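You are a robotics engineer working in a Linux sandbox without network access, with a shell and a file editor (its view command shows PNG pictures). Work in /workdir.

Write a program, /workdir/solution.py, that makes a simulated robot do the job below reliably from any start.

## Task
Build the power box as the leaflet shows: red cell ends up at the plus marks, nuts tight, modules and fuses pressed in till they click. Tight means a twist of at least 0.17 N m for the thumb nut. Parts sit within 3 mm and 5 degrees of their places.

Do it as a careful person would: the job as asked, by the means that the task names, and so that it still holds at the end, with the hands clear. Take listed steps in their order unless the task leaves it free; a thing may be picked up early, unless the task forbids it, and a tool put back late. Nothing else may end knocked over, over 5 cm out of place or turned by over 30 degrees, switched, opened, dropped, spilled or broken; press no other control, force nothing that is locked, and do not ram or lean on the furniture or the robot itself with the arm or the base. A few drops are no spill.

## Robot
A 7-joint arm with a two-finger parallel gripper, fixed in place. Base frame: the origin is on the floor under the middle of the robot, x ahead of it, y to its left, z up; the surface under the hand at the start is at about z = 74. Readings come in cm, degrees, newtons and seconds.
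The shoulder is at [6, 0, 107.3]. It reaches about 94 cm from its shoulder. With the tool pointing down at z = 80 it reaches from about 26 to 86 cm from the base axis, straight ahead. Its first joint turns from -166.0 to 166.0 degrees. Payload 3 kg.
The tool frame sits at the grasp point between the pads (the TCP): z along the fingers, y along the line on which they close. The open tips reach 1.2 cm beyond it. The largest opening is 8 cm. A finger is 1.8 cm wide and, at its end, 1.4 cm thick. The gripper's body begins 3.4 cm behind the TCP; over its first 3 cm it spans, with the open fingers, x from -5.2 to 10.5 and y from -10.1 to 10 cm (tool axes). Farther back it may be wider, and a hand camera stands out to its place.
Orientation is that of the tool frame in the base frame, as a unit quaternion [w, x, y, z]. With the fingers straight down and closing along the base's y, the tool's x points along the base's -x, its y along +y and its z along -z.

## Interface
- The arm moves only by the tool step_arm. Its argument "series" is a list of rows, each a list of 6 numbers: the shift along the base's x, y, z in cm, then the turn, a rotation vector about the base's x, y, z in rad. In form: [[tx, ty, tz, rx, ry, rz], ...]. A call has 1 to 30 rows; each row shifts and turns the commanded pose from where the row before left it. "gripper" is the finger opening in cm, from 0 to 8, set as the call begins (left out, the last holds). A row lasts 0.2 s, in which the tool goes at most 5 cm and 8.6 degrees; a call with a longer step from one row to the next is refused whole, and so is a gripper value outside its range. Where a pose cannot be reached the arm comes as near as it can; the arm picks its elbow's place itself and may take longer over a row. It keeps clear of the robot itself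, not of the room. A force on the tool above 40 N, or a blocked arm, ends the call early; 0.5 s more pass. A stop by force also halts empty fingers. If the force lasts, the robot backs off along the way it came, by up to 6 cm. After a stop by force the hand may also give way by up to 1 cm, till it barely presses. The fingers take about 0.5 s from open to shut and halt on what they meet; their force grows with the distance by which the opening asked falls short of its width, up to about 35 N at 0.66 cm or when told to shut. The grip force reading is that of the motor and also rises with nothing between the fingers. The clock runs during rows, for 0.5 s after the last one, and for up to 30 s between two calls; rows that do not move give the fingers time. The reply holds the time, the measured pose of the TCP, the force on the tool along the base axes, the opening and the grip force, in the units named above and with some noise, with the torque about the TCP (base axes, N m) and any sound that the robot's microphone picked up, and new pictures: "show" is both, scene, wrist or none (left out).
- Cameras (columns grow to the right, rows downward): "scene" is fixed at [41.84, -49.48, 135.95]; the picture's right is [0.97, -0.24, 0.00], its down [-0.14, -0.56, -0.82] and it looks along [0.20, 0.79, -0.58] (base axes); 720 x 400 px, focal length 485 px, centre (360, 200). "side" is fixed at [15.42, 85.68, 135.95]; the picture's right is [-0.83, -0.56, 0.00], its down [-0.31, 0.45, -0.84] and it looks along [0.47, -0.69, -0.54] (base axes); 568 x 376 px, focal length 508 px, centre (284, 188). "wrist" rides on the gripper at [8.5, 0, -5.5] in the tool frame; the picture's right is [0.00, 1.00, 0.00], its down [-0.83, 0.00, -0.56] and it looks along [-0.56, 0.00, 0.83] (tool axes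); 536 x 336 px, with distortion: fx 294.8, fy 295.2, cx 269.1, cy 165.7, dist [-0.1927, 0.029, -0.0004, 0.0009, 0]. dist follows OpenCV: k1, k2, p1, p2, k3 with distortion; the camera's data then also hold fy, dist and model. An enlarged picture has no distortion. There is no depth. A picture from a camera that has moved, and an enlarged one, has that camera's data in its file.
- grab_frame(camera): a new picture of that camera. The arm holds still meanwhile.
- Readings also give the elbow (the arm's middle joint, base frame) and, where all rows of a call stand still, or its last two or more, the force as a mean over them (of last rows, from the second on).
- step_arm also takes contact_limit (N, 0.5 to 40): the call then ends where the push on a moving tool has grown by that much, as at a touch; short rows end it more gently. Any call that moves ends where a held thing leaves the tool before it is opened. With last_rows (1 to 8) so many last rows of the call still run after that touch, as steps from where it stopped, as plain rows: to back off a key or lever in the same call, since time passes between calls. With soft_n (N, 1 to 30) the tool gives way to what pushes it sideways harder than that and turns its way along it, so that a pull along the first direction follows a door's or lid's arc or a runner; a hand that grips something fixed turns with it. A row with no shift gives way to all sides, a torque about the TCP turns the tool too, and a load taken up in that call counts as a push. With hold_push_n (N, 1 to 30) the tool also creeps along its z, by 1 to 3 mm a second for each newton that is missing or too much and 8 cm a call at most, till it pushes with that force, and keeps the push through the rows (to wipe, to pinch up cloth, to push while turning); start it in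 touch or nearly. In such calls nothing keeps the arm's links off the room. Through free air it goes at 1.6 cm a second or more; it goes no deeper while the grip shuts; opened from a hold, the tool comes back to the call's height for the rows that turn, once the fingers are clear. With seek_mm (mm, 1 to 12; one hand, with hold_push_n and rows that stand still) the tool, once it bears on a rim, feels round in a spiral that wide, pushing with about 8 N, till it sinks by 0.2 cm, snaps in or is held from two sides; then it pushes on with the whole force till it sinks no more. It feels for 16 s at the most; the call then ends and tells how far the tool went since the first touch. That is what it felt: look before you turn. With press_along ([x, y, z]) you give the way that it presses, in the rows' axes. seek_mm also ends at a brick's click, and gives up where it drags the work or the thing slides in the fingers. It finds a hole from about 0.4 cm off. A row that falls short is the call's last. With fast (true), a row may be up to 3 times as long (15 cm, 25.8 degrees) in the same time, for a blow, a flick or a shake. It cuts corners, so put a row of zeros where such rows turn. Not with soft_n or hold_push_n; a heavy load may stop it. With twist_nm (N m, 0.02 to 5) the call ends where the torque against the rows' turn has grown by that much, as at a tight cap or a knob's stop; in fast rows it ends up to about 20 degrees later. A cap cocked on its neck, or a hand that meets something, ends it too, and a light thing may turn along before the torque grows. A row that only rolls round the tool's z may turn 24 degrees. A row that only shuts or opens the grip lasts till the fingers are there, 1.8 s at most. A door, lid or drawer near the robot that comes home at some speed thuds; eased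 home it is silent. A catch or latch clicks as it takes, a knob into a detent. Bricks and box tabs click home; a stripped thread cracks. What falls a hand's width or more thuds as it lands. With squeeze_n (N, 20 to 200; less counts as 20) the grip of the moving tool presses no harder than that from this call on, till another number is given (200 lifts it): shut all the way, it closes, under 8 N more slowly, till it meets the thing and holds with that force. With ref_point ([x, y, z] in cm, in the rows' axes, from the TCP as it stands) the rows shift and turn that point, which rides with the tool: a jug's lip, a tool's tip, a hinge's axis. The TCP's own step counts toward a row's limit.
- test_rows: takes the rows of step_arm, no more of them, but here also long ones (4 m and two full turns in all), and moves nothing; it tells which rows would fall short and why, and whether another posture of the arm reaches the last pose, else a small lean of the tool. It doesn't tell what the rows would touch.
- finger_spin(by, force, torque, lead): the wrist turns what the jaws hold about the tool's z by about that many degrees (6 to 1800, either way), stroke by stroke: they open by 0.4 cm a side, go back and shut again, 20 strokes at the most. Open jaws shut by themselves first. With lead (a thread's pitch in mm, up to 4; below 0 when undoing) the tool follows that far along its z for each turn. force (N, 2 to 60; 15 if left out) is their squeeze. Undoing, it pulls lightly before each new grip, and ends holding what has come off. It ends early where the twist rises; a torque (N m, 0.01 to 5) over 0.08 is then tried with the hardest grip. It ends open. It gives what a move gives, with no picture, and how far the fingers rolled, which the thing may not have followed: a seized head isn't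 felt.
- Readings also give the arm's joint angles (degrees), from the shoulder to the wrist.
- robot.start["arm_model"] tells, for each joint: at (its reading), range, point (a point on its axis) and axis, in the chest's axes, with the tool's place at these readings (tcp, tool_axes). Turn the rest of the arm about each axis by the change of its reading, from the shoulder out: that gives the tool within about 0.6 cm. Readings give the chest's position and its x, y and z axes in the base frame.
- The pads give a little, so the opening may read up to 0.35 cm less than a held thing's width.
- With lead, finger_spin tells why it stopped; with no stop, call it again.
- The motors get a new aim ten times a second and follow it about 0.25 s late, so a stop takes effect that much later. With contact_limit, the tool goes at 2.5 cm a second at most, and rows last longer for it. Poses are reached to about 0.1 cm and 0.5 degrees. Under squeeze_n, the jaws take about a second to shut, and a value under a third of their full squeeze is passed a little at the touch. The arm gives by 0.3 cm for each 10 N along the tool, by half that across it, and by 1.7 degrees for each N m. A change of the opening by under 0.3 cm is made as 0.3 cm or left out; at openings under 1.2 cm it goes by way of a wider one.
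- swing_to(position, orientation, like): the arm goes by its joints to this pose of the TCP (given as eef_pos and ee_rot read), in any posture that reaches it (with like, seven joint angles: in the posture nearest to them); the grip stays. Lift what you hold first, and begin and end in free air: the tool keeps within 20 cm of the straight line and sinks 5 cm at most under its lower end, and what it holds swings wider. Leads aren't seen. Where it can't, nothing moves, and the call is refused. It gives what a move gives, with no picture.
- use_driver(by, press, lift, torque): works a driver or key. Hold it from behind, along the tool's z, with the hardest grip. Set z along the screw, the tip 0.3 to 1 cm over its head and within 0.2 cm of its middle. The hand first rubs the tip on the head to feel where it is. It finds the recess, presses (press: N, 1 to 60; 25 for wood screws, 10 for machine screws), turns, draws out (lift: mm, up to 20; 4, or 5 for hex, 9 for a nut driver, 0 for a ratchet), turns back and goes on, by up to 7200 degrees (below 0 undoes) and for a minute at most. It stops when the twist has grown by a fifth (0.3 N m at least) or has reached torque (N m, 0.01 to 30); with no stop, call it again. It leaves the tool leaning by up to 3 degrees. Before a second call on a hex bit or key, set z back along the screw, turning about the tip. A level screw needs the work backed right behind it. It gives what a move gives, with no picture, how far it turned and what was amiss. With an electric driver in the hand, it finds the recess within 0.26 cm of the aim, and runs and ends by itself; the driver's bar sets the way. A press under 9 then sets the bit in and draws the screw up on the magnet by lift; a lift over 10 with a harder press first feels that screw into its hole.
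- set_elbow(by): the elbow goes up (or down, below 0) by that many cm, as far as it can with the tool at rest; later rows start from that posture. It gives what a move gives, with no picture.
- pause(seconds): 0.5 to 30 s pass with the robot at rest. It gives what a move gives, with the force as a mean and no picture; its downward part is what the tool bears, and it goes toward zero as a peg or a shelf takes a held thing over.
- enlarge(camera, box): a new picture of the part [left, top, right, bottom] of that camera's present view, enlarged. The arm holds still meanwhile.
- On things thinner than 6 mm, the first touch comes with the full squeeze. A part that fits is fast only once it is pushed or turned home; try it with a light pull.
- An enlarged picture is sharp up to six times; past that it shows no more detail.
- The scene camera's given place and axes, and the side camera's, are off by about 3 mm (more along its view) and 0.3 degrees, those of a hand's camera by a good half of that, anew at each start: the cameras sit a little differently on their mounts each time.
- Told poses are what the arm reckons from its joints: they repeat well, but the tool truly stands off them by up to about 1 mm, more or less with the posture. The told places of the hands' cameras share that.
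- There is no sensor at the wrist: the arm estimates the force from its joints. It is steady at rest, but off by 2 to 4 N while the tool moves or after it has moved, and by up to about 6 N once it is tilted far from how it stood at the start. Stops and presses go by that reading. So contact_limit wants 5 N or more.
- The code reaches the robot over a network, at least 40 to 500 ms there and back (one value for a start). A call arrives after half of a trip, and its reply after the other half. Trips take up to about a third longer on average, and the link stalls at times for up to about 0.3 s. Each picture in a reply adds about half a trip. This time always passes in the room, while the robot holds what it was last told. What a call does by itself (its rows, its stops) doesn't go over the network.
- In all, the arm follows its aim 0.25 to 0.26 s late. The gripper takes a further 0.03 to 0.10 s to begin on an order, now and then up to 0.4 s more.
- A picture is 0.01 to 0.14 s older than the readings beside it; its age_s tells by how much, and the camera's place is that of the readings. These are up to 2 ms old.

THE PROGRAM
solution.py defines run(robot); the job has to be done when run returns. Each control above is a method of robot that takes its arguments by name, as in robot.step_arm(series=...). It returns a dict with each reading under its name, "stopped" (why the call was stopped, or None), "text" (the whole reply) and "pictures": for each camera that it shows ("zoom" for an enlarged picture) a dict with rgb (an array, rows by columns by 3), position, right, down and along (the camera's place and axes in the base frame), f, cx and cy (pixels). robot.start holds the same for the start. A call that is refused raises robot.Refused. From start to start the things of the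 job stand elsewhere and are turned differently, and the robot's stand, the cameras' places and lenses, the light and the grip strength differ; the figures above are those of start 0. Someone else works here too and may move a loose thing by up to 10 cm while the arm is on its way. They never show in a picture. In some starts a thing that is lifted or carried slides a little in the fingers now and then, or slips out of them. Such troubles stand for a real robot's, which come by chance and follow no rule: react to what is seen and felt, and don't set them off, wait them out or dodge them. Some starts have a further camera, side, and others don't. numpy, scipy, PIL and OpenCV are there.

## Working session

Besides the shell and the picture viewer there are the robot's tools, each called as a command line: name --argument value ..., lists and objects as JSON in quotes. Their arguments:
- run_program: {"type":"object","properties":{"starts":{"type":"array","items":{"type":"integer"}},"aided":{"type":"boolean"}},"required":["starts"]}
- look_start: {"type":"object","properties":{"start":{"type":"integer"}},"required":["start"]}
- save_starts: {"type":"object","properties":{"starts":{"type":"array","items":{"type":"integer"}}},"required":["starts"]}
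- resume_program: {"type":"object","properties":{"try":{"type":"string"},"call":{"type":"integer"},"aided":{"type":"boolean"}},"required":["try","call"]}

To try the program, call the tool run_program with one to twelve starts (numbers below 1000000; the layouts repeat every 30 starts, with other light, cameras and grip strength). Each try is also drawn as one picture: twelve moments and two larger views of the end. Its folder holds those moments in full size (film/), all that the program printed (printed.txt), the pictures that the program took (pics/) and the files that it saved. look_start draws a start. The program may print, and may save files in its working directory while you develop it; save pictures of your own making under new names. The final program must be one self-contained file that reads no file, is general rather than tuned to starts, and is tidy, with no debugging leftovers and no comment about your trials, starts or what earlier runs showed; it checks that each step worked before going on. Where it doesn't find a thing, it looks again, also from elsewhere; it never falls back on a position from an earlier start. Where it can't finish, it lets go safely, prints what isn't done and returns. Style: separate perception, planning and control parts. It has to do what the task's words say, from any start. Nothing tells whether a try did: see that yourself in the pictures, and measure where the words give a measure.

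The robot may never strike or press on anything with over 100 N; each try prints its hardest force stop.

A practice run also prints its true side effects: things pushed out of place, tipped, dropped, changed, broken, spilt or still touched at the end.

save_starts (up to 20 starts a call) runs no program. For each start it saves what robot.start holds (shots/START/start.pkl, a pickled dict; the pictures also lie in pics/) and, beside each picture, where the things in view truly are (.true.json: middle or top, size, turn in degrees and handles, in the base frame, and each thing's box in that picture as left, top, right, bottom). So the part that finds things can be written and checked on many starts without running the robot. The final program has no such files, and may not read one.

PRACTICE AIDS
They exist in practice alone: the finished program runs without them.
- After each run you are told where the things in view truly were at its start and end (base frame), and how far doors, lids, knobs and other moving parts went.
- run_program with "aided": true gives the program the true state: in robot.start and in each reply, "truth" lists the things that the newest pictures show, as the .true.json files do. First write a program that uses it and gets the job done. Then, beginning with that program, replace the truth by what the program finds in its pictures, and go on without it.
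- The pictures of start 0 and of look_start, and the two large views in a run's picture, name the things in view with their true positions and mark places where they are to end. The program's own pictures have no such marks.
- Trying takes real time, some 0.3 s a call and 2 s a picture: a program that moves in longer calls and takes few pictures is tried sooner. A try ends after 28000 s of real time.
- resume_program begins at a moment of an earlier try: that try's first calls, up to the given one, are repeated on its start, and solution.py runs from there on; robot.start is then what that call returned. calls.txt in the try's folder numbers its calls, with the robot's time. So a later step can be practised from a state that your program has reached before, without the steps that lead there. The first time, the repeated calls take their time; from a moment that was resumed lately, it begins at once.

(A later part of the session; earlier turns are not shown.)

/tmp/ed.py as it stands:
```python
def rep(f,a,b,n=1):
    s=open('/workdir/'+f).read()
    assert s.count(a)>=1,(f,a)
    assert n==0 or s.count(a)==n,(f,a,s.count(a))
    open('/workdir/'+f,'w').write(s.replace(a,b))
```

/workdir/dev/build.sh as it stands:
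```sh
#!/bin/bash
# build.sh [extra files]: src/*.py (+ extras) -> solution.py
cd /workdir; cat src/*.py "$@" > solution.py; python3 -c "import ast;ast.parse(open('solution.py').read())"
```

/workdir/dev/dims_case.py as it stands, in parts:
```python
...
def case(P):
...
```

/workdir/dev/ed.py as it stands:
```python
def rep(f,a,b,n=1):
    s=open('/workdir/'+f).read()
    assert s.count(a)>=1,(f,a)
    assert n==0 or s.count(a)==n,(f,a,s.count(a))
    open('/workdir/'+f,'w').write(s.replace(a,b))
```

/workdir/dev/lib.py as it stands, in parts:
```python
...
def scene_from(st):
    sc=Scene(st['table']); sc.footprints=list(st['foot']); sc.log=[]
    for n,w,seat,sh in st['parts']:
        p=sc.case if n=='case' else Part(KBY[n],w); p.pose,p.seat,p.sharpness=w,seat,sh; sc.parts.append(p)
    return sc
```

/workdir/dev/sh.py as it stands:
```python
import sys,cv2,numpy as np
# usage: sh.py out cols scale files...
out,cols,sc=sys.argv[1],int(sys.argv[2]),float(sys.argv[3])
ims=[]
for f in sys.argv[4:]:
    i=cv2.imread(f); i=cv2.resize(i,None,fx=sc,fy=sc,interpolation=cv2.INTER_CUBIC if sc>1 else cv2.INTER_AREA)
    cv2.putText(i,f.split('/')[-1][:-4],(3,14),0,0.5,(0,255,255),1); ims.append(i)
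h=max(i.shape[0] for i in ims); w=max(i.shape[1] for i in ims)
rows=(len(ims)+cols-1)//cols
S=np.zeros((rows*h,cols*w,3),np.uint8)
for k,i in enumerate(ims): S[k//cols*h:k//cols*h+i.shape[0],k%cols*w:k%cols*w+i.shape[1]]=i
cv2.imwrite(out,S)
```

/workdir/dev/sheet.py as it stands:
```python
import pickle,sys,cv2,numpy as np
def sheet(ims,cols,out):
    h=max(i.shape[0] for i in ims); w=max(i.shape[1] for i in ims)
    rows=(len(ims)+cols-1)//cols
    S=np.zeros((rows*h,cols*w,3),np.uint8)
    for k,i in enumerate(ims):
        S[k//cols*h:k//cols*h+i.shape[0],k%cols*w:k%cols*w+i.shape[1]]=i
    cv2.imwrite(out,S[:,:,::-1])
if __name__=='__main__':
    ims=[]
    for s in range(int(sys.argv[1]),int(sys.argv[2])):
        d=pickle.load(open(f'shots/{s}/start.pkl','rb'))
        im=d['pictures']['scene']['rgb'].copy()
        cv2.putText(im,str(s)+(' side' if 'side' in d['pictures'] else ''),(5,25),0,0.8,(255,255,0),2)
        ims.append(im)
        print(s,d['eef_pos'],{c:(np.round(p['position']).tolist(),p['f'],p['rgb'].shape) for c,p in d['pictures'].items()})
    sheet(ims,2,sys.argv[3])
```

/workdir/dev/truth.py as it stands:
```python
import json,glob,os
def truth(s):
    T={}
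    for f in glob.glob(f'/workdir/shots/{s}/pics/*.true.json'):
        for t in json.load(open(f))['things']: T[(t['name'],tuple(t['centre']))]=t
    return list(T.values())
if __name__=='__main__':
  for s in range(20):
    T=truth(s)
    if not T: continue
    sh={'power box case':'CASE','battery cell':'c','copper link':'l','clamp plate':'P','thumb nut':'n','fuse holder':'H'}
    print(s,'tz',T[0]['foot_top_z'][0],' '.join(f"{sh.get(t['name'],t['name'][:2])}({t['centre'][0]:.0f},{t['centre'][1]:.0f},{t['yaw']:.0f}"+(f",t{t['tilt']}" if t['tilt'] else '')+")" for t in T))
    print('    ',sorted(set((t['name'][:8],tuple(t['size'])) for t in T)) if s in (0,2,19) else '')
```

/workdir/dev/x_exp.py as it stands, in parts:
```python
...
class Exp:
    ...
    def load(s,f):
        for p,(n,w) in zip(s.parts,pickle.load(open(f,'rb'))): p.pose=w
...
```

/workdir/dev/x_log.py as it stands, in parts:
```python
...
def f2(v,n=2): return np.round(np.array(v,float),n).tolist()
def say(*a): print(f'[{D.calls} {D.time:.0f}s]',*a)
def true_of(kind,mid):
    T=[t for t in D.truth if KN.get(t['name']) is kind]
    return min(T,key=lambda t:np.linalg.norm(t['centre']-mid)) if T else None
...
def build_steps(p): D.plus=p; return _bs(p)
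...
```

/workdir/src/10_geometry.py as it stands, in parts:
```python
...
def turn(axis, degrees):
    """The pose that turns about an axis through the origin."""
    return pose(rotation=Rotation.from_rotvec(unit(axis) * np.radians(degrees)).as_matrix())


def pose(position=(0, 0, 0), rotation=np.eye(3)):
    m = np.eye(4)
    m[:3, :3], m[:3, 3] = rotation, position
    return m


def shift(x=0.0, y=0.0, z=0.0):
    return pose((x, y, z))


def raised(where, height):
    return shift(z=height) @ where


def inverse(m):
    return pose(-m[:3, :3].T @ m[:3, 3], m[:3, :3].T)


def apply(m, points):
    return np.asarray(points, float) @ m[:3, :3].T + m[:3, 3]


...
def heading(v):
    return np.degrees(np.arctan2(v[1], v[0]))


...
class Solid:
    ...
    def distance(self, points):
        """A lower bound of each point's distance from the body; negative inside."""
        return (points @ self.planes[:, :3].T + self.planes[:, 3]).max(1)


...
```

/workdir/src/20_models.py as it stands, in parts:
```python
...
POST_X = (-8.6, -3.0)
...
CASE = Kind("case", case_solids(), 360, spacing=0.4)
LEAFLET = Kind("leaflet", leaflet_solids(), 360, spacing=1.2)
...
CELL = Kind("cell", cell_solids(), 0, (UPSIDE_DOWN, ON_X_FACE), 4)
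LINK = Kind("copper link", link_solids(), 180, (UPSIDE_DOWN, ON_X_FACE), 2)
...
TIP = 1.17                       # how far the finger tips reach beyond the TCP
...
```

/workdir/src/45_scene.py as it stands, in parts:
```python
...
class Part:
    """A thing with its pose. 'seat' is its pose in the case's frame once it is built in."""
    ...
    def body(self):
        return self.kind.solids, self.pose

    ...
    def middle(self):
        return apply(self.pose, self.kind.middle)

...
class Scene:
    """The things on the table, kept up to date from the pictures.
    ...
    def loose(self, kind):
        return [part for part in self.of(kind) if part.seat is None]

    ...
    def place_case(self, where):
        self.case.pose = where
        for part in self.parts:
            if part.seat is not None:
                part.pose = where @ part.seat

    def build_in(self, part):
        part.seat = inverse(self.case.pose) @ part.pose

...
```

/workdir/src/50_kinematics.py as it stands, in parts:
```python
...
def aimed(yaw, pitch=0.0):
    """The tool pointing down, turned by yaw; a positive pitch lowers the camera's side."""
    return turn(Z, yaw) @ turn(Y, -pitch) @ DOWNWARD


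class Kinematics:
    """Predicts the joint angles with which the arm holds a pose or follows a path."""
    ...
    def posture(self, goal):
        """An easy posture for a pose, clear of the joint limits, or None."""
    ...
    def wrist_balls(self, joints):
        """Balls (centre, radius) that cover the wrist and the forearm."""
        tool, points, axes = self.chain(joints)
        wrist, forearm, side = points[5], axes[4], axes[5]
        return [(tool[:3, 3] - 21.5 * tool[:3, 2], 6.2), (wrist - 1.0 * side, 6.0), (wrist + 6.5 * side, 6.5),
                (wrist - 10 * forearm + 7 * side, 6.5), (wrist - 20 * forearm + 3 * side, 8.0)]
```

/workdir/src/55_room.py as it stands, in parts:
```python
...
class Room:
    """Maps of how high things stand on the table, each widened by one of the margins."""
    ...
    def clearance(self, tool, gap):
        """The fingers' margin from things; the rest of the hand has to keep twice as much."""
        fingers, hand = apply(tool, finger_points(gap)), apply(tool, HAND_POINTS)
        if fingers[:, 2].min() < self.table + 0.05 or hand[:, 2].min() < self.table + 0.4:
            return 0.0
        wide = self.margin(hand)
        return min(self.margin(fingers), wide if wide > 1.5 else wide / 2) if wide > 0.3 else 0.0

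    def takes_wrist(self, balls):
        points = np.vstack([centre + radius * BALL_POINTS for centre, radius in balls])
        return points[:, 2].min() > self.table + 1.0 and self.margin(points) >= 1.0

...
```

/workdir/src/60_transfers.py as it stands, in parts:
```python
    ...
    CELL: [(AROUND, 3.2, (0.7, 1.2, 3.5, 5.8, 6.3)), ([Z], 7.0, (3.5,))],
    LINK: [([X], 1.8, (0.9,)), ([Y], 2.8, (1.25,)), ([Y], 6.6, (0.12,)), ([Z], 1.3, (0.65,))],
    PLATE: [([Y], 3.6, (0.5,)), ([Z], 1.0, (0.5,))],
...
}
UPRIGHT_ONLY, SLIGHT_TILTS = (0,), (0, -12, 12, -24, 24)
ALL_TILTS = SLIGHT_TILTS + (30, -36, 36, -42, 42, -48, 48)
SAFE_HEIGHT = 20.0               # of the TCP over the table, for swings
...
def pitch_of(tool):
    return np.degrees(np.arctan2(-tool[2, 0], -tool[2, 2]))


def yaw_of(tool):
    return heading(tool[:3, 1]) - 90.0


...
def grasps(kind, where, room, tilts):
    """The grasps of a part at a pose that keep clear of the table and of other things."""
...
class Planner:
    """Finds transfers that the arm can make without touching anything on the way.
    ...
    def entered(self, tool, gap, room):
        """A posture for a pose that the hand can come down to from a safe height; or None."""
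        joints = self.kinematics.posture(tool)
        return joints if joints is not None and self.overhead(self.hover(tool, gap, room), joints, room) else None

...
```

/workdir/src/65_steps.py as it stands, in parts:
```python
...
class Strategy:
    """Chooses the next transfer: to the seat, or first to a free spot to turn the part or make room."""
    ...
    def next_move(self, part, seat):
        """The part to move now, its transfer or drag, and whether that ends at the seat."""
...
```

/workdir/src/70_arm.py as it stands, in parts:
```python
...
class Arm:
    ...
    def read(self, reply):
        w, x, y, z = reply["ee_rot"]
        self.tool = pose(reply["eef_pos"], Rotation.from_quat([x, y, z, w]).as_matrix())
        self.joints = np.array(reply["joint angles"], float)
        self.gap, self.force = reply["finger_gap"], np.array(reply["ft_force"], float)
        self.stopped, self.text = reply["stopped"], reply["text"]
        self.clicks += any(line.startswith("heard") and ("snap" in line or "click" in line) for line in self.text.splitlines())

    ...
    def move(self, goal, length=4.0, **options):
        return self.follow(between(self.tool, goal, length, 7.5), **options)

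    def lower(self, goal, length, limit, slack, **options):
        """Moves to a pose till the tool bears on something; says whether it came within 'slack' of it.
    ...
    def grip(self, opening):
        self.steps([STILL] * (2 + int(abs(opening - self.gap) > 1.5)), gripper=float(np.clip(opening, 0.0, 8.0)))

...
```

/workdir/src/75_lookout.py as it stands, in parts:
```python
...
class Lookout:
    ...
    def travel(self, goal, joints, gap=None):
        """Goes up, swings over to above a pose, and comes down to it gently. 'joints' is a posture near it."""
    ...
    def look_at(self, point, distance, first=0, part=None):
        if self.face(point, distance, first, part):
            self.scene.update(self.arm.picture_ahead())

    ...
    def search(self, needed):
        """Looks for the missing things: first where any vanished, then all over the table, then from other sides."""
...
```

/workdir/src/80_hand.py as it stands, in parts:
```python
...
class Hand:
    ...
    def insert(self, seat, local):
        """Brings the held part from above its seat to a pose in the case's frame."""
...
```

View /workdir/view/a.png

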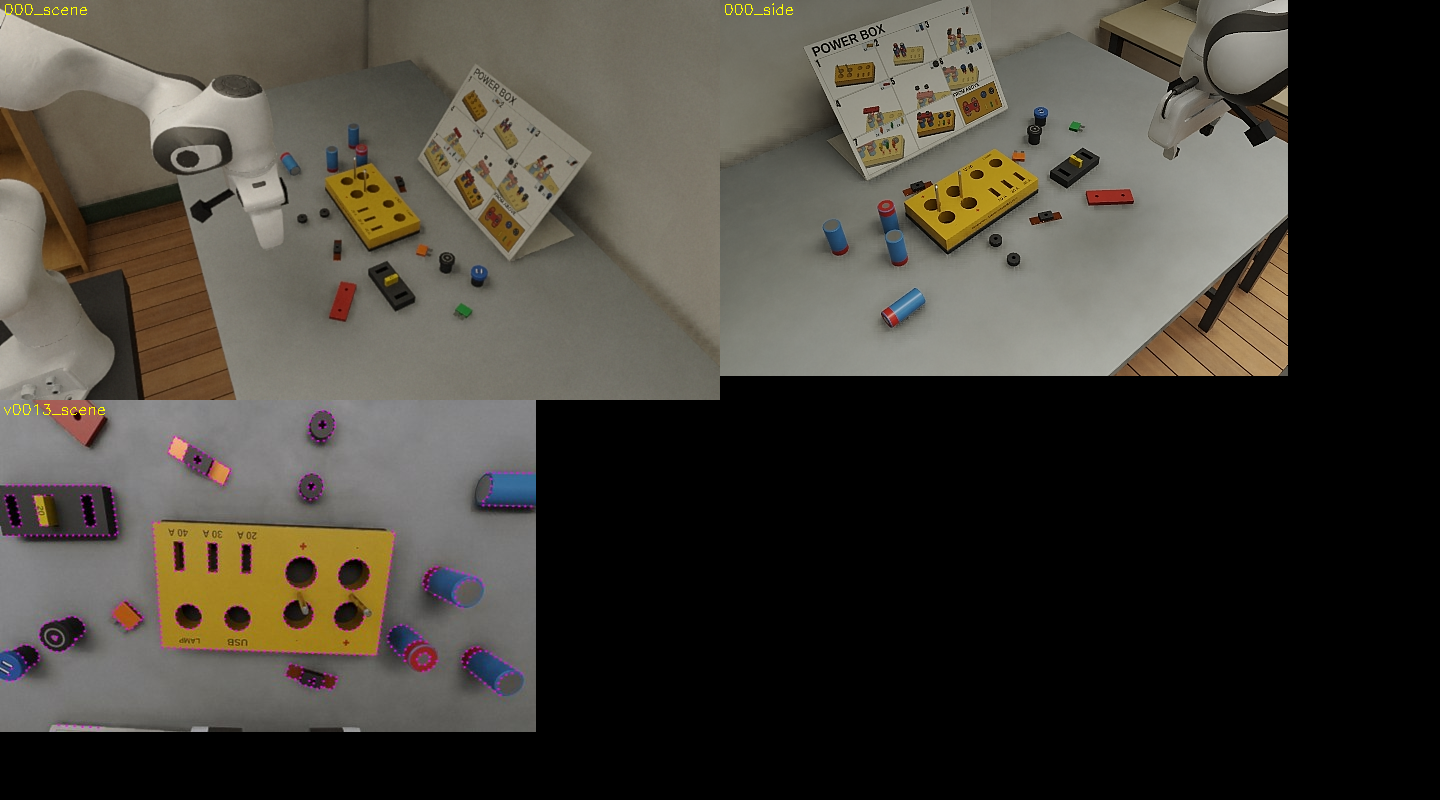

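```bash
cd /workdir && cat > /tmp/t1.py <<'EOF'
exec(open('/workdir/dev/t_strat.py').read().split("if __name__")[0])
st=pickle.load(open('/workdir/shots/0/start.pkl','rb')); P=Planner(Kinematics(st['arm_model'],np.array(st['chest position'])))
S=pickle.load(open(sorted(glob.glob('runs/029_start1/state*'))[-1],'rb'))
TL=(0,)+tuple(s*a for a in range(6,49,6) for s in (-1,1))
for tag in ('built','bare'):
  for dx,dy in [(0,0),(-3,0),(-4.5,0),(-3.2,-3.2),(-3.2,3.2),(0,-4.5),(0,4.5),(-7,0),(-10,0)]:
    sc=scene_from(S); p=sc.loose(LINK)[0]
    if tag=='bare': sc.parts=[q for q in sc.parts if q.seat is None]
    sc.place_case(shift(dx,dy)@sc.case.pose)
    room=Room(sc,p); out=[]
    for g in grasps(LINK,p.pose,room,TL):
        j=P.kinematics.posture(g.tool)
        if j is not None: out.append((round(yaw_of(g.tool)),round(pitch_of(g.tool)),g.width,round(g.cost,1),round(j[3]),int(room.takes_wrist(P.kinematics.wrist_balls(j))),int(P.entered(g.tool,g.opening,room) is not None)))
    top=np.r_[p.middle[:2],75.35]; T=[]
    for pitch in TL:
        for yaw in range(0,360,15):
            tool=pose(top,aimed(yaw,pitch)[:3,:3])@shift(z=-TIP); c=room.clearance(tool,0)
            if c>0:
                j=P.kinematics.posture(tool)
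                if j is not None: T.append((yaw,pitch,c,round(j[3]),int(room.takes_wrist(P.kinematics.wrist_balls(j)))))
    print(tag,dx,dy,out,'\n     touch',len(T),T[:6])
for pitch in range(0,50,6):
    r=[x for x in np.arange(70,110,.5) if P.kinematics.posture(shift(x,0,75)@aimed(0,pitch)) is not None]
    r2=[x for x in np.arange(70,110,.5) if P.kinematics.posture(shift(x,0,75)@aimed(180,-pitch)) is not None]
    print(pitch,max(r),max(r2,default=0))
EOF
python3 /tmp/t1.py
```

```text
built 0 0 [] 
     touch 0 []
built -3 0 [] 
     touch 7 [(180, -18, 0.5, 43, 1), (195, -18, 0.5, 45, 1), (210, -18, 0.5, 43, 1), (165, -24, 0.25, 49, 0), (180, -24, 0.25, 54, 0), (195, -24, 0.25, 56, 0)]
built -4.5 0 [] 
     touch 12 [(180, -18, 1.75, 43, 0), (195, -18, 1.75, 45, 1), (210, -18, 1.75, 43, 1), (165, -24, 1.75, 49, 0), (180, -24, 1.75, 54, 0), (195, -24, 1.75, 56, 0)]
built -3.2 -3.2 [] 
     touch 8 [(180, -18, 0.5, 43, 1), (195, -18, 0.5, 45, 1), (210, -18, 0.5, 43, 1), (165, -24, 0.5, 49, 1), (180, -24, 0.5, 54, 0), (195, -24, 0.5, 56, 0)]
built -3.2 3.2 [] 
     touch 7 [(180, -18, 0.5, 43, 1), (195, -18, 0.5, 45, 1), (210, -18, 0.25, 43, 1), (165, -24, 0.25, 49, 0), (180, -24, 0.25, 54, 0), (195, -24, 0.25, 56, 0)]
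built 0 -4.5 [] 
     touch 0 []
built 0 4.5 [] 
     touch 0 []
built -7 0 [] 
     touch 30 [(180, -18, 1.75, 43, 1), (195, -18, 1.75, 45, 1), (210, -18, 1.75, 43, 1), (30, 18, 0.25, 44, 1), (165, -24, 1.75, 49, 0), (180, -24, 1.75, 54, 0)]
built -10 0 [] 
     touch 54 [(180, -18, 1.75, 43, 1), (195, -18, 1.75, 45, 1), (210, -18, 1.75, 43, 1), (0, 18, 1.75, 43, 1), (15, 18, 1.75, 45, 1), (30, 18, 1.75, 44, 1)]
bare 0 0 [] 
     touch 3 [(180, -18, 0.25, 43, 1), (195, -18, 0.25, 45, 1), (210, -18, 0.25, 43, 1)]
bare -3 0 [] 
     touch 7 [(180, -18, 0.5, 43, 1), (195, -18, 0.5, 45, 1), (210, -18, 0.5, 43, 1), (165, -24, 0.25, 49, 0), (180, -24, 0.25, 54, 0), (195, -24, 0.25, 56, 0)]
bare -4.5 0 [] 
     touch 13 [(180, -18, 1.75, 43, 0), (195, -18, 1.75, 45, 1), (210, -18, 1.75, 43, 1), (165, -24, 1.75, 49, 1), (180, -24, 1.75, 54, 0), (195, -24, 1.75, 56, 0)]
bare -3.2 -3.2 [] 
     touch 8 [(180, -18, 0.5, 43, 1), (195, -18, 0.5, 45, 1), (210, -18, 0.5, 43, 1), (165, -24, 0.5, 49, 1), (180, -24, 0.5, 54, 0), (195, -24, 0.5, 56, 0)]
bare -3.2 3.2 [] 
     touch 7 [(180, -18, 0.5, 43, 1), (195, -18, 0.5, 45, 1), (210, -18, 0.25, 43, 1), (165, -24, 0.25, 49, 0), (180, -24, 0.25, 54, 0), (195, -24, 0.25, 56, 0)]
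bare 0 -4.5 [] 
     touch 3 [(180, -18, 0.25, 43, 1), (195, -18, 0.25, 45, 1), (210, -18, 0.25, 43, 1)]
bare 0 4.5 [] 
     touch 3 [(180, -18, 0.25, 43, 1), (195, -18, 0.25, 45, 1), (210, -18, 0.25, 43, 1)]
bare -7 0 [] 
     touch 35 [(180, -18, 1.75, 43, 1), (195, -18, 1.75, 45, 1), (210, -18, 1.75, 43, 1), (30, 18, 0.25, 44, 1), (165, -24, 1.75, 49, 0), (180, -24, 1.75, 54, 0)]
bare -10 0 [] 
     touch 54 [(180, -18, 1.75, 43, 1), (195, -18, 1.75, 45, 1), (210, -18, 1.75, 43, 1), (0, 18, 1.75, 43, 1), (15, 18, 1.75, 45, 1), (30, 18, 1.75, 44, 1)]
0 85.5 85.5
6 87.5 87.5
12 89.0 89.0
18 90.5 90.5
24 92.0 92.0
30 93.0 93.0
36 93.5 93.5
42 94.0 94.0
48 94.0 94.0
```

```bash
cd /workdir && python3 - <<'EOF'
import sys; sys.path.insert(0,'dev')
from truth import truth
import numpy as np
for s in range(20):
    T=truth(s)
    c=[t for t in T if t['name']=='power box case']
    if not c: continue
    c=c[0]; cx,cy=c['centre'][:2]
    print(s,np.round([cx,cy]),round(c['yaw']),[(t['name'][:9],int(round(t['centre'][0]-cx)),int(round(t['centre'][1]-cy)),int(np.linalg.norm(t['centre'][:2])),round(t['tilt'])) for t in T if t['centre'][0]>cx+9 and 'leaf' not in t['name']])
EOF
```

```text
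0 [66. 19.] -82 [('usb modul', 15, -23, 80, 0), ('lamp modu', 16, -11, 82, 0)]
2 [66.  6.] -91 [('battery c', 14, 17, 83, 90), ('lamp modu', 14, -17, 81, 0)]
4 [67. 15.] -88 [('battery c', 15, 17, 87, 90), ('copper li', 12, 5, 81, 0), ('usb modul', 16, -26, 83, 0), ('lamp modu', 10, -20, 76, 0)]
5 [67. 19.] -92 [('battery c', 15, 5, 85, 90), ('battery c', 15, 27, 94, 180), ('green fus', 13, -28, 80, 90)]
6 [77.  9.] -96 []
7 [69. 18.] -74 [('battery c', 9, 21, 87, 90), ('usb modul', 9, -29, 79, 0)]
8 [76.  8.] -90 []
10 [75. 11.] -92 []
11 [ 68. -13.] -92 [('battery c', 11, 10, 79, 0), ('copper li', 16, 18, 83, 0), ('copper li', 12, 30, 82, 0), ('usb modul', 9, -26, 86, 0)]
12 [70.  6.] -171 [('usb modul', 12, -20, 82, 0)]
13 [69. 18.] 1 [('battery c', 12, 24, 90, 180), ('usb modul', 20, -28, 89, 0)]
16 [66.  8.] -90 [('battery c', 13, 12, 81, 90), ('copper li', 14, -7, 80, 0), ('usb modul', 15, -22, 81, 0)]
18 [77. 11.] 88 []
19 [67. 25.] -90 [('battery c', 12, 18, 90, 90), ('copper li', 14, -5, 83, 0), ('usb modul', 11, -23, 77, 0), ('lamp modu', 14, -15, 81, 0)]
```

```bash
cd /workdir && cat > /tmp/e.py <<'EOF'
exec(open('/workdir/dev/ed.py').read())
rep('src/60_transfers.py','''([Y], 2.8, (1.25,))''','''([Y], 2.8, (1.25, 1.6))''')
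rep('src/60_transfers.py','''UPRIGHT_ONLY, SLIGHT_TILTS = (0,), (0, -12, 12, -24, 24)
''','''UPRIGHT_ONLY, SLIGHT_TILTS = (0,), (0, -6, 6, -12, 12, -18, 18, -24, 24)
''')
EOF
python3 /tmp/e.py; cat > dev/t_far.py <<'EOF'
exec(open('/workdir/dev/t_strat.py').read().split("if __name__")[0])
rng=np.random.default_rng(int(sys.argv[1]))
st=pickle.load(open('/workdir/shots/0/start.pkl','rb')); P=Planner(Kinematics(st['arm_model'],np.array(st['chest position'])))
steps=build_steps([(-8.6,2.3),(-3.0,-2.3)])
def make(case,kind,where,built,dx=0):
    sc=Scene(74.); sc.case.pose=shift(dx)@case; sc.parts=[sc.case,Part(LEAFLET,shift(case[0,3]+21.7,case[1,3]-5,74)@turn(Z,-90))]
    sc.footprints=[(50,-30),(50,45),(90,45),(90,-30)]
    for q in steps[0][:built]: p=Part(q.kind,sc.case.pose@q.place); sc.parts.append(p); sc.build_in(p)
    p=Part(kind,where); sc.parts.append(p); return sc,p
def go(sc,p,s):
    G=Strategy(P,sc); out=''
    for n in range(5):
        try: q,tr,home=G.next_move(p,s)
        except Trouble: return out+'F'
        if isinstance(tr,Drag): out+='D'; q.pose=shift(*tr.step)@q.pose; continue
        return out+'ok'
    return out
for i in range(int(sys.argv[2])):
    while 1:
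        case=shift(rng.uniform(73,78),rng.uniform(-13,22),74)@turn(Z,-90+rng.normal(0,6))
        kind=[LINK,LINK,CELL][i%3]; xy=case[:2,3]+(rng.uniform(10,16),rng.uniform(-8 if kind is LINK else 4,15))
        where=shift(*xy,74)@turn(Z,rng.uniform(0,360))@kind.rests[0 if kind is LINK else 2]
        gap=CASE.body[0].distance(apply(inverse(case),apply(where,kind.corners))*(1,1,0)+(0,0,.6)).min()
        if 85<np.linalg.norm(xy)<92.5 and gap>2: break
    s=steps[1][0] if kind is LINK else steps[0][0]; t=time.time()
    r=[go(*make(case,kind,where,b,dx),s) for b,dx in [(4 if kind is LINK else 3,0),(0,0),(4 if kind is LINK else 3,-4.5),(4 if kind is LINK else 3,-9)]]
    print(kind.name[:4],(xy-case[:2,3]).round(),round(np.linalg.norm(xy),1),round(heading(where[:3,0])-heading(xy))%180,'built %s bare %s shift4.5 %s shift9 %s'%tuple(r),round(time.time()-t),flush=True)
EOF
(timeout 560 python3 dev/t_far.py 0 21 > /tmp/o0.txt & timeout 560 python3 dev/t_far.py 1 21 > /tmp/o1.txt; wait; cat /tmp/o0.txt /tmp/o1.txt | sort)
```

```text
cell [12. 10.] 92.1 98 built DF bare Dok shift4.5 ok shift9 ok 28
cell [12. 13.] 86.3 33 built Dok bare ok shift4.5 ok shift9 ok 7
cell [13.  6.] 91.4 98 built DF bare DF shift4.5 ok shift9 ok 36
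cell [13. 10.] 89.6 37 built F bare Dok shift4.5 ok shift9 ok 20
cell [13. 10.] 90.6 21 built ok bare ok shift4.5 ok shift9 ok 10
cell [13. 15.] 90.0 90 built Dok bare Dok shift4.5 ok shift9 ok 19
cell [14.  7.] 88.9 41 built F bare ok shift4.5 ok shift9 ok 9
cell [14. 11.] 90.2 142 built ok bare ok shift4.5 ok shift9 ok 2
cell [14. 15.] 89.6 123 built Dok bare Dok shift4.5 ok shift9 ok 8
cell [15.  7.] 89.5 19 built ok bare ok shift4.5 ok shift9 ok 6
cell [15.  8.] 89.4 165 built ok bare ok shift4.5 ok shift9 ok 8
cell [15. 11.] 90.3 149 built F bare F shift4.5 ok shift9 ok 8
cell [15. 14.] 89.2 168 built ok bare ok shift4.5 ok shift9 ok 1
cell [16.  6.] 91.7 156 built F bare Dok shift4.5 ok shift9 ok 15
copp [11. 12.] 89.5 3 built F bare DDok shift4.5 ok shift9 ok 32
copp [12.  1.] 88.8 151 built DDok bare DF shift4.5 ok shift9 ok 38
copp [12.  3.] 85.7 174 built ok bare ok shift4.5 ok shift9 ok 0
copp [12.  7.] 90.7 119 built F bare F shift4.5 F shift9 ok 37
copp [12. -1.] 85.7 32 built ok bare ok shift4.5 ok shift9 ok 1
copp [12. -7.] 91.7 92 built F bare F shift4.5 ok shift9 ok 29
copp [13.  4.] 89.0 91 built Dok bare Dok shift4.5 ok shift9 ok 4
copp [13.  7.] 89.0 165 built ok bare ok shift4.5 ok shift9 ok 1
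copp [13. -1.] 88.8 67 built DF bare DF shift4.5 ok shift9 ok 61
copp [13. -4.] 87.3 170 built ok bare ok shift4.5 ok shift9 ok 1
copp [13. -5.] 87.9 139 built Dok bare Dok shift4.5 ok shift9 ok 4
copp [13. 11.] 87.3 17 built ok bare ok shift4.5 ok shift9 ok 1
copp [13. 13.] 87.4 87 built ok bare ok shift4.5 ok shift9 ok 1
copp [14.  4.] 90.9 109 built F bare F shift4.5 ok shift9 ok 29
copp [14. 11.] 88.7 102 built ok bare ok shift4.5 ok shift9 ok 1
copp [14. 11.] 91.9 43 built F bare F shift4.5 ok shift9 ok 28
copp [14. 14.] 90.7 31 built Dok bare Dok shift4.5 ok shift9 ok 8
copp [15.  2.] 91.7 81 built F bare F shift4.5 ok shift9 ok 19
copp [15.  3.] 89.6 151 built Dok bare Dok shift4.5 ok shift9 ok 26
copp [15.  4.] 91.5 24 built F bare F shift4.5 ok shift9 ok 19
copp [15. -3.] 91.4 47 built F bare F shift4.5 ok shift9 ok 18
copp [15. -4.] 89.3 101 built ok bare ok shift4.5 ok shift9 ok 1
copp [15. -8.] 88.6 126 built Dok bare Dok shift4.5 ok shift9 ok 3
copp [15. -8.] 92.3 112 built F bare F shift4.5 F shift9 ok 29
copp [15. 10.] 92.1 116 built F bare F shift4.5 Dok shift9 ok 23
copp [16.  8.] 92.3 49 built F bare F shift4.5 Dok shift9 Dok 33
copp [16. -5.] 90.0 171 built ok bare ok shift4.5 ok shift9 ok 1
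copp [16. -7.] 89.9 84 built ok bare ok shift4.5 ok shift9 ok 1
```

```bash
cd /workdir && grep -n "^\[1[34][0-9] " runs/029_start1/printed.txt | cut -c1-100; sed -n 131,136p runs/029_start1/calls.txt | cut -c1-150; cat > dev/x_exp.py <<'EOF'
RESUME='/workdir/runs/029_start1/state0133.pkl'
def experiment(job):
    arm,sc,lk=job.arm,job.scene,job.lookout
    def tr():
        lk.look_at(sc.case.middle,32.0)
        t=true_of(CASE,sc.case.middle); say('case true',f2(t['centre']),t['yaw'],t['tilt'],'est',f2(sc.case.middle),heading(sc.case.pose[:3,0]))
    tr()
    for step in ((-2.3,0,0),(0,4.0,0),(4.0,4.0,0)):
        top=apply(sc.case.pose,(POST_X[1],0,11.2))
        tool=pose(top,aimed(heading(top)+45)[:3,:3]); j=arm.kinematics.posture(tool)
        lk.travel(raised(tool,4),j,3.0)
        arm.lower(tool,1.0,8,.3); arm.grip(0.0); say('gap',arm.gap,arm.force)
        for i in range(4):
            arm.move(shift(*(np.array(step)/4))@arm.tool,0.3); say(f2(arm.tool[:3,3]),f2(arm.force,1),arm.gap)
        arm.grip(3.0); arm.move(raised(arm.tool,3))
        sc.place_case(shift(*step)@sc.case.pose); sc.case.sharpness=0
        tr()
EOF
dev/build.sh dev/x_log.py dev/x_exp.py
```

```text
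65:[130 252s]  ease_in True calls 1 [0.02, 0.03, -0.24] [0.4, -1.7, -1.1]
66:[133 254s]    case [-0.01, 0.04, -0.07] sup 0.78 true-est [0.06, -0.05, -0.02] tilt 0/0 dyaw -0
67:[133 254s]  inspect [0.01, 0.0] sup 0.95 true-est [0.06, -0.04, -0.05] tilt 0/0 dyaw 0
73:[144 290s] PLAN copper link [63.4, 8.1, 74.7] HOME yaw -203>-266 pitch -0>0 w 2.8 open 4.8 level 
74:[147 303s]  hover corr [0.1, 0.02] [[0.67, 1.0, 1.0]] true-est [-0.03, -0.04, -0.09] tilt 0/0 dya
131 253.3 s step_arm
132 254.1 s step_arm
133 254.1 s enlarge
134 255.6 s step_arm
135 257.5 s swing_to
136 257.6 s enlarge
```

resume_program --try "029_start1" --call 133 --aided true

```text
start 1: the program ran to its end; ended at 317 s after 42 calls; force stops 0; side effects: none; picture: runs/030_start1/film.png
truly, at the start (base frame, cm): 
truly, at the end (base frame, cm): power box case middle [76.7, 23.4, 79.8], turned -92.0 degrees; battery cell middle [74.7, 32.1, 79.0], turned -38.0 degrees; battery cell middle [79.4, 32.0, 79.0], turned 55.0 degrees; battery cell middle [74.5, 26.4, 79.0], turned -143.0 degrees; battery cell middle [79.1, 26.4, 79.0], turned 11.0 degrees; copper link middle [87.4, 23.7, 74.6], turned -11.0 degrees; copper link middle [63.5, 8.0, 74.6], turned 157.0 degrees; clamp plate middle [59.3, -6.5, 74.5], turned 54.0 degrees; thumb nut middle [64.7, 20.1, 74.8], turned 156.0 degrees; thumb nut middle [59.0, 20.3, 74.8], turned 56.0 degrees; yellow fuse middle [70.3, -7.1, 76.1], turned -83.0 degrees; green fuse middle [81.2, -18.9, 74.4], turned -154.0 degrees; orange fuse middle [82.0, -0.4, 74.4], turned -43.0 degrees; usb module middle [88.5, -13.0, 76.0], turned 62.0 degrees; lamp module middle [84.0, -6.9, 76.0], turned 4.0 degrees; power box leaflet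 middle [107.1, 10.8, 87.3], turned -87.0 degrees
[11.0, 0.1, -0.4] 0.59
[143 270s] [74.19, 20.19, 85.22] [11.8, 1.0, -1.3] 0.59
[144 271s] [73.61, 20.25, 85.23] [10.4, 0.3, 0.5] 0.59
[149 276s]  scene + [('yellow fuse', [70.0, -7.0, 76.0])] - [('yellow fuse', [70.0, -7.0, 78.0])]
[149 276s]        confirm yellow fuse [70.1, -6.9, 79.6] -1 [0.0, 0.97, 0.9, 0.44, 0.0, 0.0]
[149 276s]        yellow fuse [70.1, -7.1, 74.4] 1 [5.69, 0.96, 1.0, 1.0, 0.0, 0.06]
[149 276s]        yellow fuse [70.1, -7.1, 74.4] 1 [5.6, 0.97, 0.98, 1.0, 0.0, 0.06]
[149 276s]        yellow fuse [70.1, -7.1, 74.4] 1 [5.55, 0.97, 0.98, 1.0, 0.0, 0.06]
[149 276s]        yellow fuse [69.9, -5.2, 76.7] 0 [5.89, 1.0, 0.85, 0.29, 0.0, 0.06]
[149 276s]        yellow fuse [70.3, -4.7, 76.7] 0 [5.73, 0.98, 0.82, 0.3, 0.0, 0.06]
[149 276s]        yellow fuse [70.1, -6.9, 79.6] -1 [5.62, 0.97, 0.98, 0.42, 0.0, 0.06]
[149 276s]        yellow fuse [70.1, -6.9, 79.6] -1 [5.46, 0.95, 0.95, 0.44, 0.0, 0.06]
[149 276s] case true [74.0, 17.3, 79.8] -83.0 0 est [73.92, 17.31, 79.82] -82.80312126489501
[153 286s] gap 0.59 [ 2.1 -1.2  0. ]
[154 287s] [73.61, 20.58, 85.23] [0.2, -13.0, 0.4] 0.59
[155 288s] [73.61, 21.54, 85.14] [0.2, -13.5, -0.7] 0.59
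[156 290s] [73.59, 22.62, 85.05] [-0.9, -12.2, -0.7] 0.59
[157 291s] [73.55, 23.68, 84.99] [0.4, -12.2, -0.6] 0.59
[162 297s] case true [73.7, 20.3, 79.8] -83.0 0 est [73.68, 20.34, 79.82] -82.68976582165746
[166 305s] gap 0.59 [ 0.3 -1.3  0.7]
[167 307s] [74.04, 24.04, 85.08] [-9.8, -6.6, -0.2] 0.59
[168 308s] [75.05, 24.95, 84.95] [-9.9, -7.7, -1.1] 0.59
[169 310s] [76.07, 25.95, 84.85] [-5.6, -6.4, -2.2] 0.59
[170 312s] [77.06, 26.94, 84.84] [-8.6, -8.0, 0.1] 0.59
[175 317s]  scene + [('yellow fuse', [83.0, 11.0, 74.0]), ('yellow fuse', [84.0, 31.0, 76.0]), ('yellow fuse', [84.0, 36.0, 74.0])] - [('case', [78.0, 24.0, 80.0])]
[175 317s]        confirm case [77.6, 23.9, 74.0] 1 [0.0, 0.5, 0.96, 0.14, 0.0, 0.0]
[175 317s]        case [81.9, 17.7, 74.0] 1 [96.16, 0.39, 0.85, 0.29, 0.0, 0.1]
[175 317s]        case [81.9, 17.7, 74.0] 1 [95.86, 0.39, 0.85, 0.29, 0.0, 0.1]
[175 317s]        case [81.9, 17.7, 74.0] 1 [87.92, 0.35, 0.84, 0.3, 0.0, 0.1]
[175 317s]        case [81.9, 17.7, 74.0] 1 [91.12, 0.37, 0.84, 0.3, 0.0, 0.1]
[175 317s] case true [76.7, 23.4, 79.8] -92.0 0 est [77.68, 24.34, 79.82] -82.68976582165746
not done: a copper link, a copper link, the clamp plate, a thumb nut, a thumb nut, the usb module, the lamp module, the yellow fuse, the green fuse, the orange fuse
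[175 317s] END real 211 cpu 9
```

```bash
cd /workdir && sed -n 12,40p dev/lib.py; cat dev/t_det.py | head -30; ls runs/030_start1/
```

```text
from PIL import Image
KBY={k.name:k for k in KINDS}
def zoom_at(run,call):
    """the picture returned by a call of a full (not resumed) run"""
    calls=[l.split() for l in open(f'/workdir/runs/{run}/calls.txt')]
    en=[int(c[0]) for c in calls if 'enlarge' in c]
    f=sorted(glob.glob(f'/workdir/runs/{run}/pics/*_zoom.json'),key=lambda p:int(p.split('/')[-1].split('_')[0]))[en.index(call)]
    p=json.load(open(f)); p['rgb']=np.array(Image.open(f[:-5]+'.png').convert('RGB')); return p
def scene_from(st):
    sc=Scene(st['table']); sc.footprints=list(st['foot']); sc.log=[]
    for n,w,seat,sh in st['parts']:
        p=sc.case if n=='case' else Part(KBY[n],w); p.pose,p.seat,p.sharpness=w,seat,sh; sc.parts.append(p)
    return sc
import numpy; numpy.set_printoptions(suppress=True,linewidth=200)
exec(open('/workdir/dev/lib.py').read())
from truth import truth
KN={'power box case':CASE,'battery cell':CELL,'copper link':LINK,'clamp plate':PLATE,'thumb nut':NUT,'usb module':USB,'lamp module':LAMP,'fuse holder':HOLDER,**{f.name:f for f in FUSES}}
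def draw(view,scene):
    im=show(view)
    for p in scene.parts: overlay(im,view,p.kind.solids,p.pose,others=scene.bodies(view,p))
    return im
def compare(scene,T):
    out=[]
    for t in T:
        k=KN.get(t['name'])
        if not k: continue
        c=[p for p in scene.of(k)]
        if not c: out.append('MISS '+k.name); continue
        p=min(c,key=lambda p:np.linalg.norm(p.middle-t['centre'])); d=np.linalg.norm(p.middle-t['centre']); tilt=angle_between(p.pose[:3,2],Z)
        dy=wrapped(heading(p.pose[:3,0])-t['yaw']) if tilt<5 and k.period else 0
        if k.period==180: dy=wrapped(2*dy)/2
        if d>0.4 or abs(tilt-t['tilt'])>10 or abs(dy)>4: out.append(f"BAD {k.name} d{d:.2f} tilt {tilt:.0f}/{t['tilt']} dy {dy:.0f}")
    out+=['EXTRA '+k.name+str([p.middle.round().tolist() for p in scene.of(k)]) for k in KINDS if len(scene.of(k))>k.count]
    return out
if __name__=='__main__':
  for S in map(int,sys.argv[1].split(',')):
    o,T=pickle.load(open(f'runs/010_start{S}/survey.pkl','rb')); T=truth(S) or T
    gain=white_balance(o[6][0]["rgb"]); sc=Scene(74.0); ims=[]
    for i in (6,0,1,2,3,4,5):
        v=View(o[i][0],o[i][1],gain); t=time.time(); sc.update(v)
        print(S,i,round(time.time()-t,1),'missing',[k.name for k in sc.missing()],[x for x in compare(sc,T) if 'MISS' not in x] if i in(5,) else '')
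        if len(sys.argv)>2:
            for l in sc.log: print('     ',l[0],l[1][:3,3].round(1),round(l[1][2,2]),np.round(l[2:],2))
calls.txt
film
film.png
pics
printed.txt
solution.py
upd0136.pkl
upd0149.pkl
upd0162.pkl
upd0175.pkl
v0136_scene.jpg
v0149_scene.jpg
v0175_scene.jpg
```

```bash
cd /workdir && python3 dev/sh.py view/a.png 2 1 runs/029_start2/v0273_scene.jpg runs/029_start2/v0287_scene.jpg runs/029_start2/v0297_scene.jpg runs/030_start1/v0175_scene.jpg; python3 - <<'EOF'
import glob,re
rows={}
for f in sorted(glob.glob('/workdir/runs/02[89]*/printed.txt')):
    kind=None; L=open(f).read().splitlines()
    for i,l in enumerate(L):
        m=re.search(r'PLAN (\w+ ?\w*) \[',l)
        if m: kind=m.group(1).split()[-1]
        if '    tight' in l:
            g=lambda l:(float(re.search(r'sup ([\d.]+)',l).group(1)),eval((re.search(r'true-est (\[.*?\])',l) or re.search('(0)','0')).group(1)))
            a=g(l); b=g(L[i+1]) if '    slid' in L[i+1] else None
            c=b if b and b[0]>a[0]+.1 else a
            rows.setdefault(kind,[]).append((c[0],c is b,round(sum(v*v for v in c[1])**.5,2) if c[1] else -1))
for k,v in rows.items(): print(k,len(v),'lowest',sorted(v)[:5],'worst',sorted(v,key=lambda e:-e[2])[:4])
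EOF
```

```text
cell 40 lowest [(0.75, False, 0.12), (0.76, True, 0.05), (0.77, False, -1), (0.77, False, 0.14), (0.78, False, 0.13)] worst [(1.0, False, 0.22), (1.0, False, 0.2), (0.95, False, 0.19), (0.92, False, 0.18)]
link 12 lowest [(0.67, False, 0.08), (0.84, False, 0.1), (0.85, False, 0.16), (0.85, True, 0.53), (0.86, False, 0.07)] worst [(0.85, True, 0.53), (0.85, False, 0.16), (0.93, False, 0.14), (0.94, True, 0.14)]
plate 5 lowest [(0.96, False, 0.1), (0.98, False, 0.06), (0.98, False, 0.14), (0.99, False, 0.08), (0.99, False, 0.12)] worst [(0.98, False, 0.14), (0.99, False, 0.12), (0.96, False, 0.1), (0.99, False, 0.08)]
nut 10 lowest [(0.37, True, 1.15), (0.79, False, 0.11), (0.87, False, 0.18), (0.9, False, 0.08), (0.93, False, 0.08)] worst [(0.37, True, 1.15), (0.97, False, 0.24), (0.97, False, 0.18), (0.87, False, 0.18)]
module 9 lowest [(0.81, True, 0.13), (0.83, False, 0.11), (0.84, False, 0.04), (0.89, False, 0.1), (0.93, True, 0.1)] worst [(0.96, False, 0.15), (0.81, True, 0.13), (0.98, False, 0.13), (0.83, False, 0.11)]
fuse 50 lowest [(0.73, False, 0.05), (0.73, False, 0.17), (0.74, False, 0.07), (0.75, False, 0.1), (0.75, False, 0.12)] worst [(1.0, True, 0.26), (0.9, False, 0.25), (1.0, True, 0.25), (0.76, False, 0.24)]
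```

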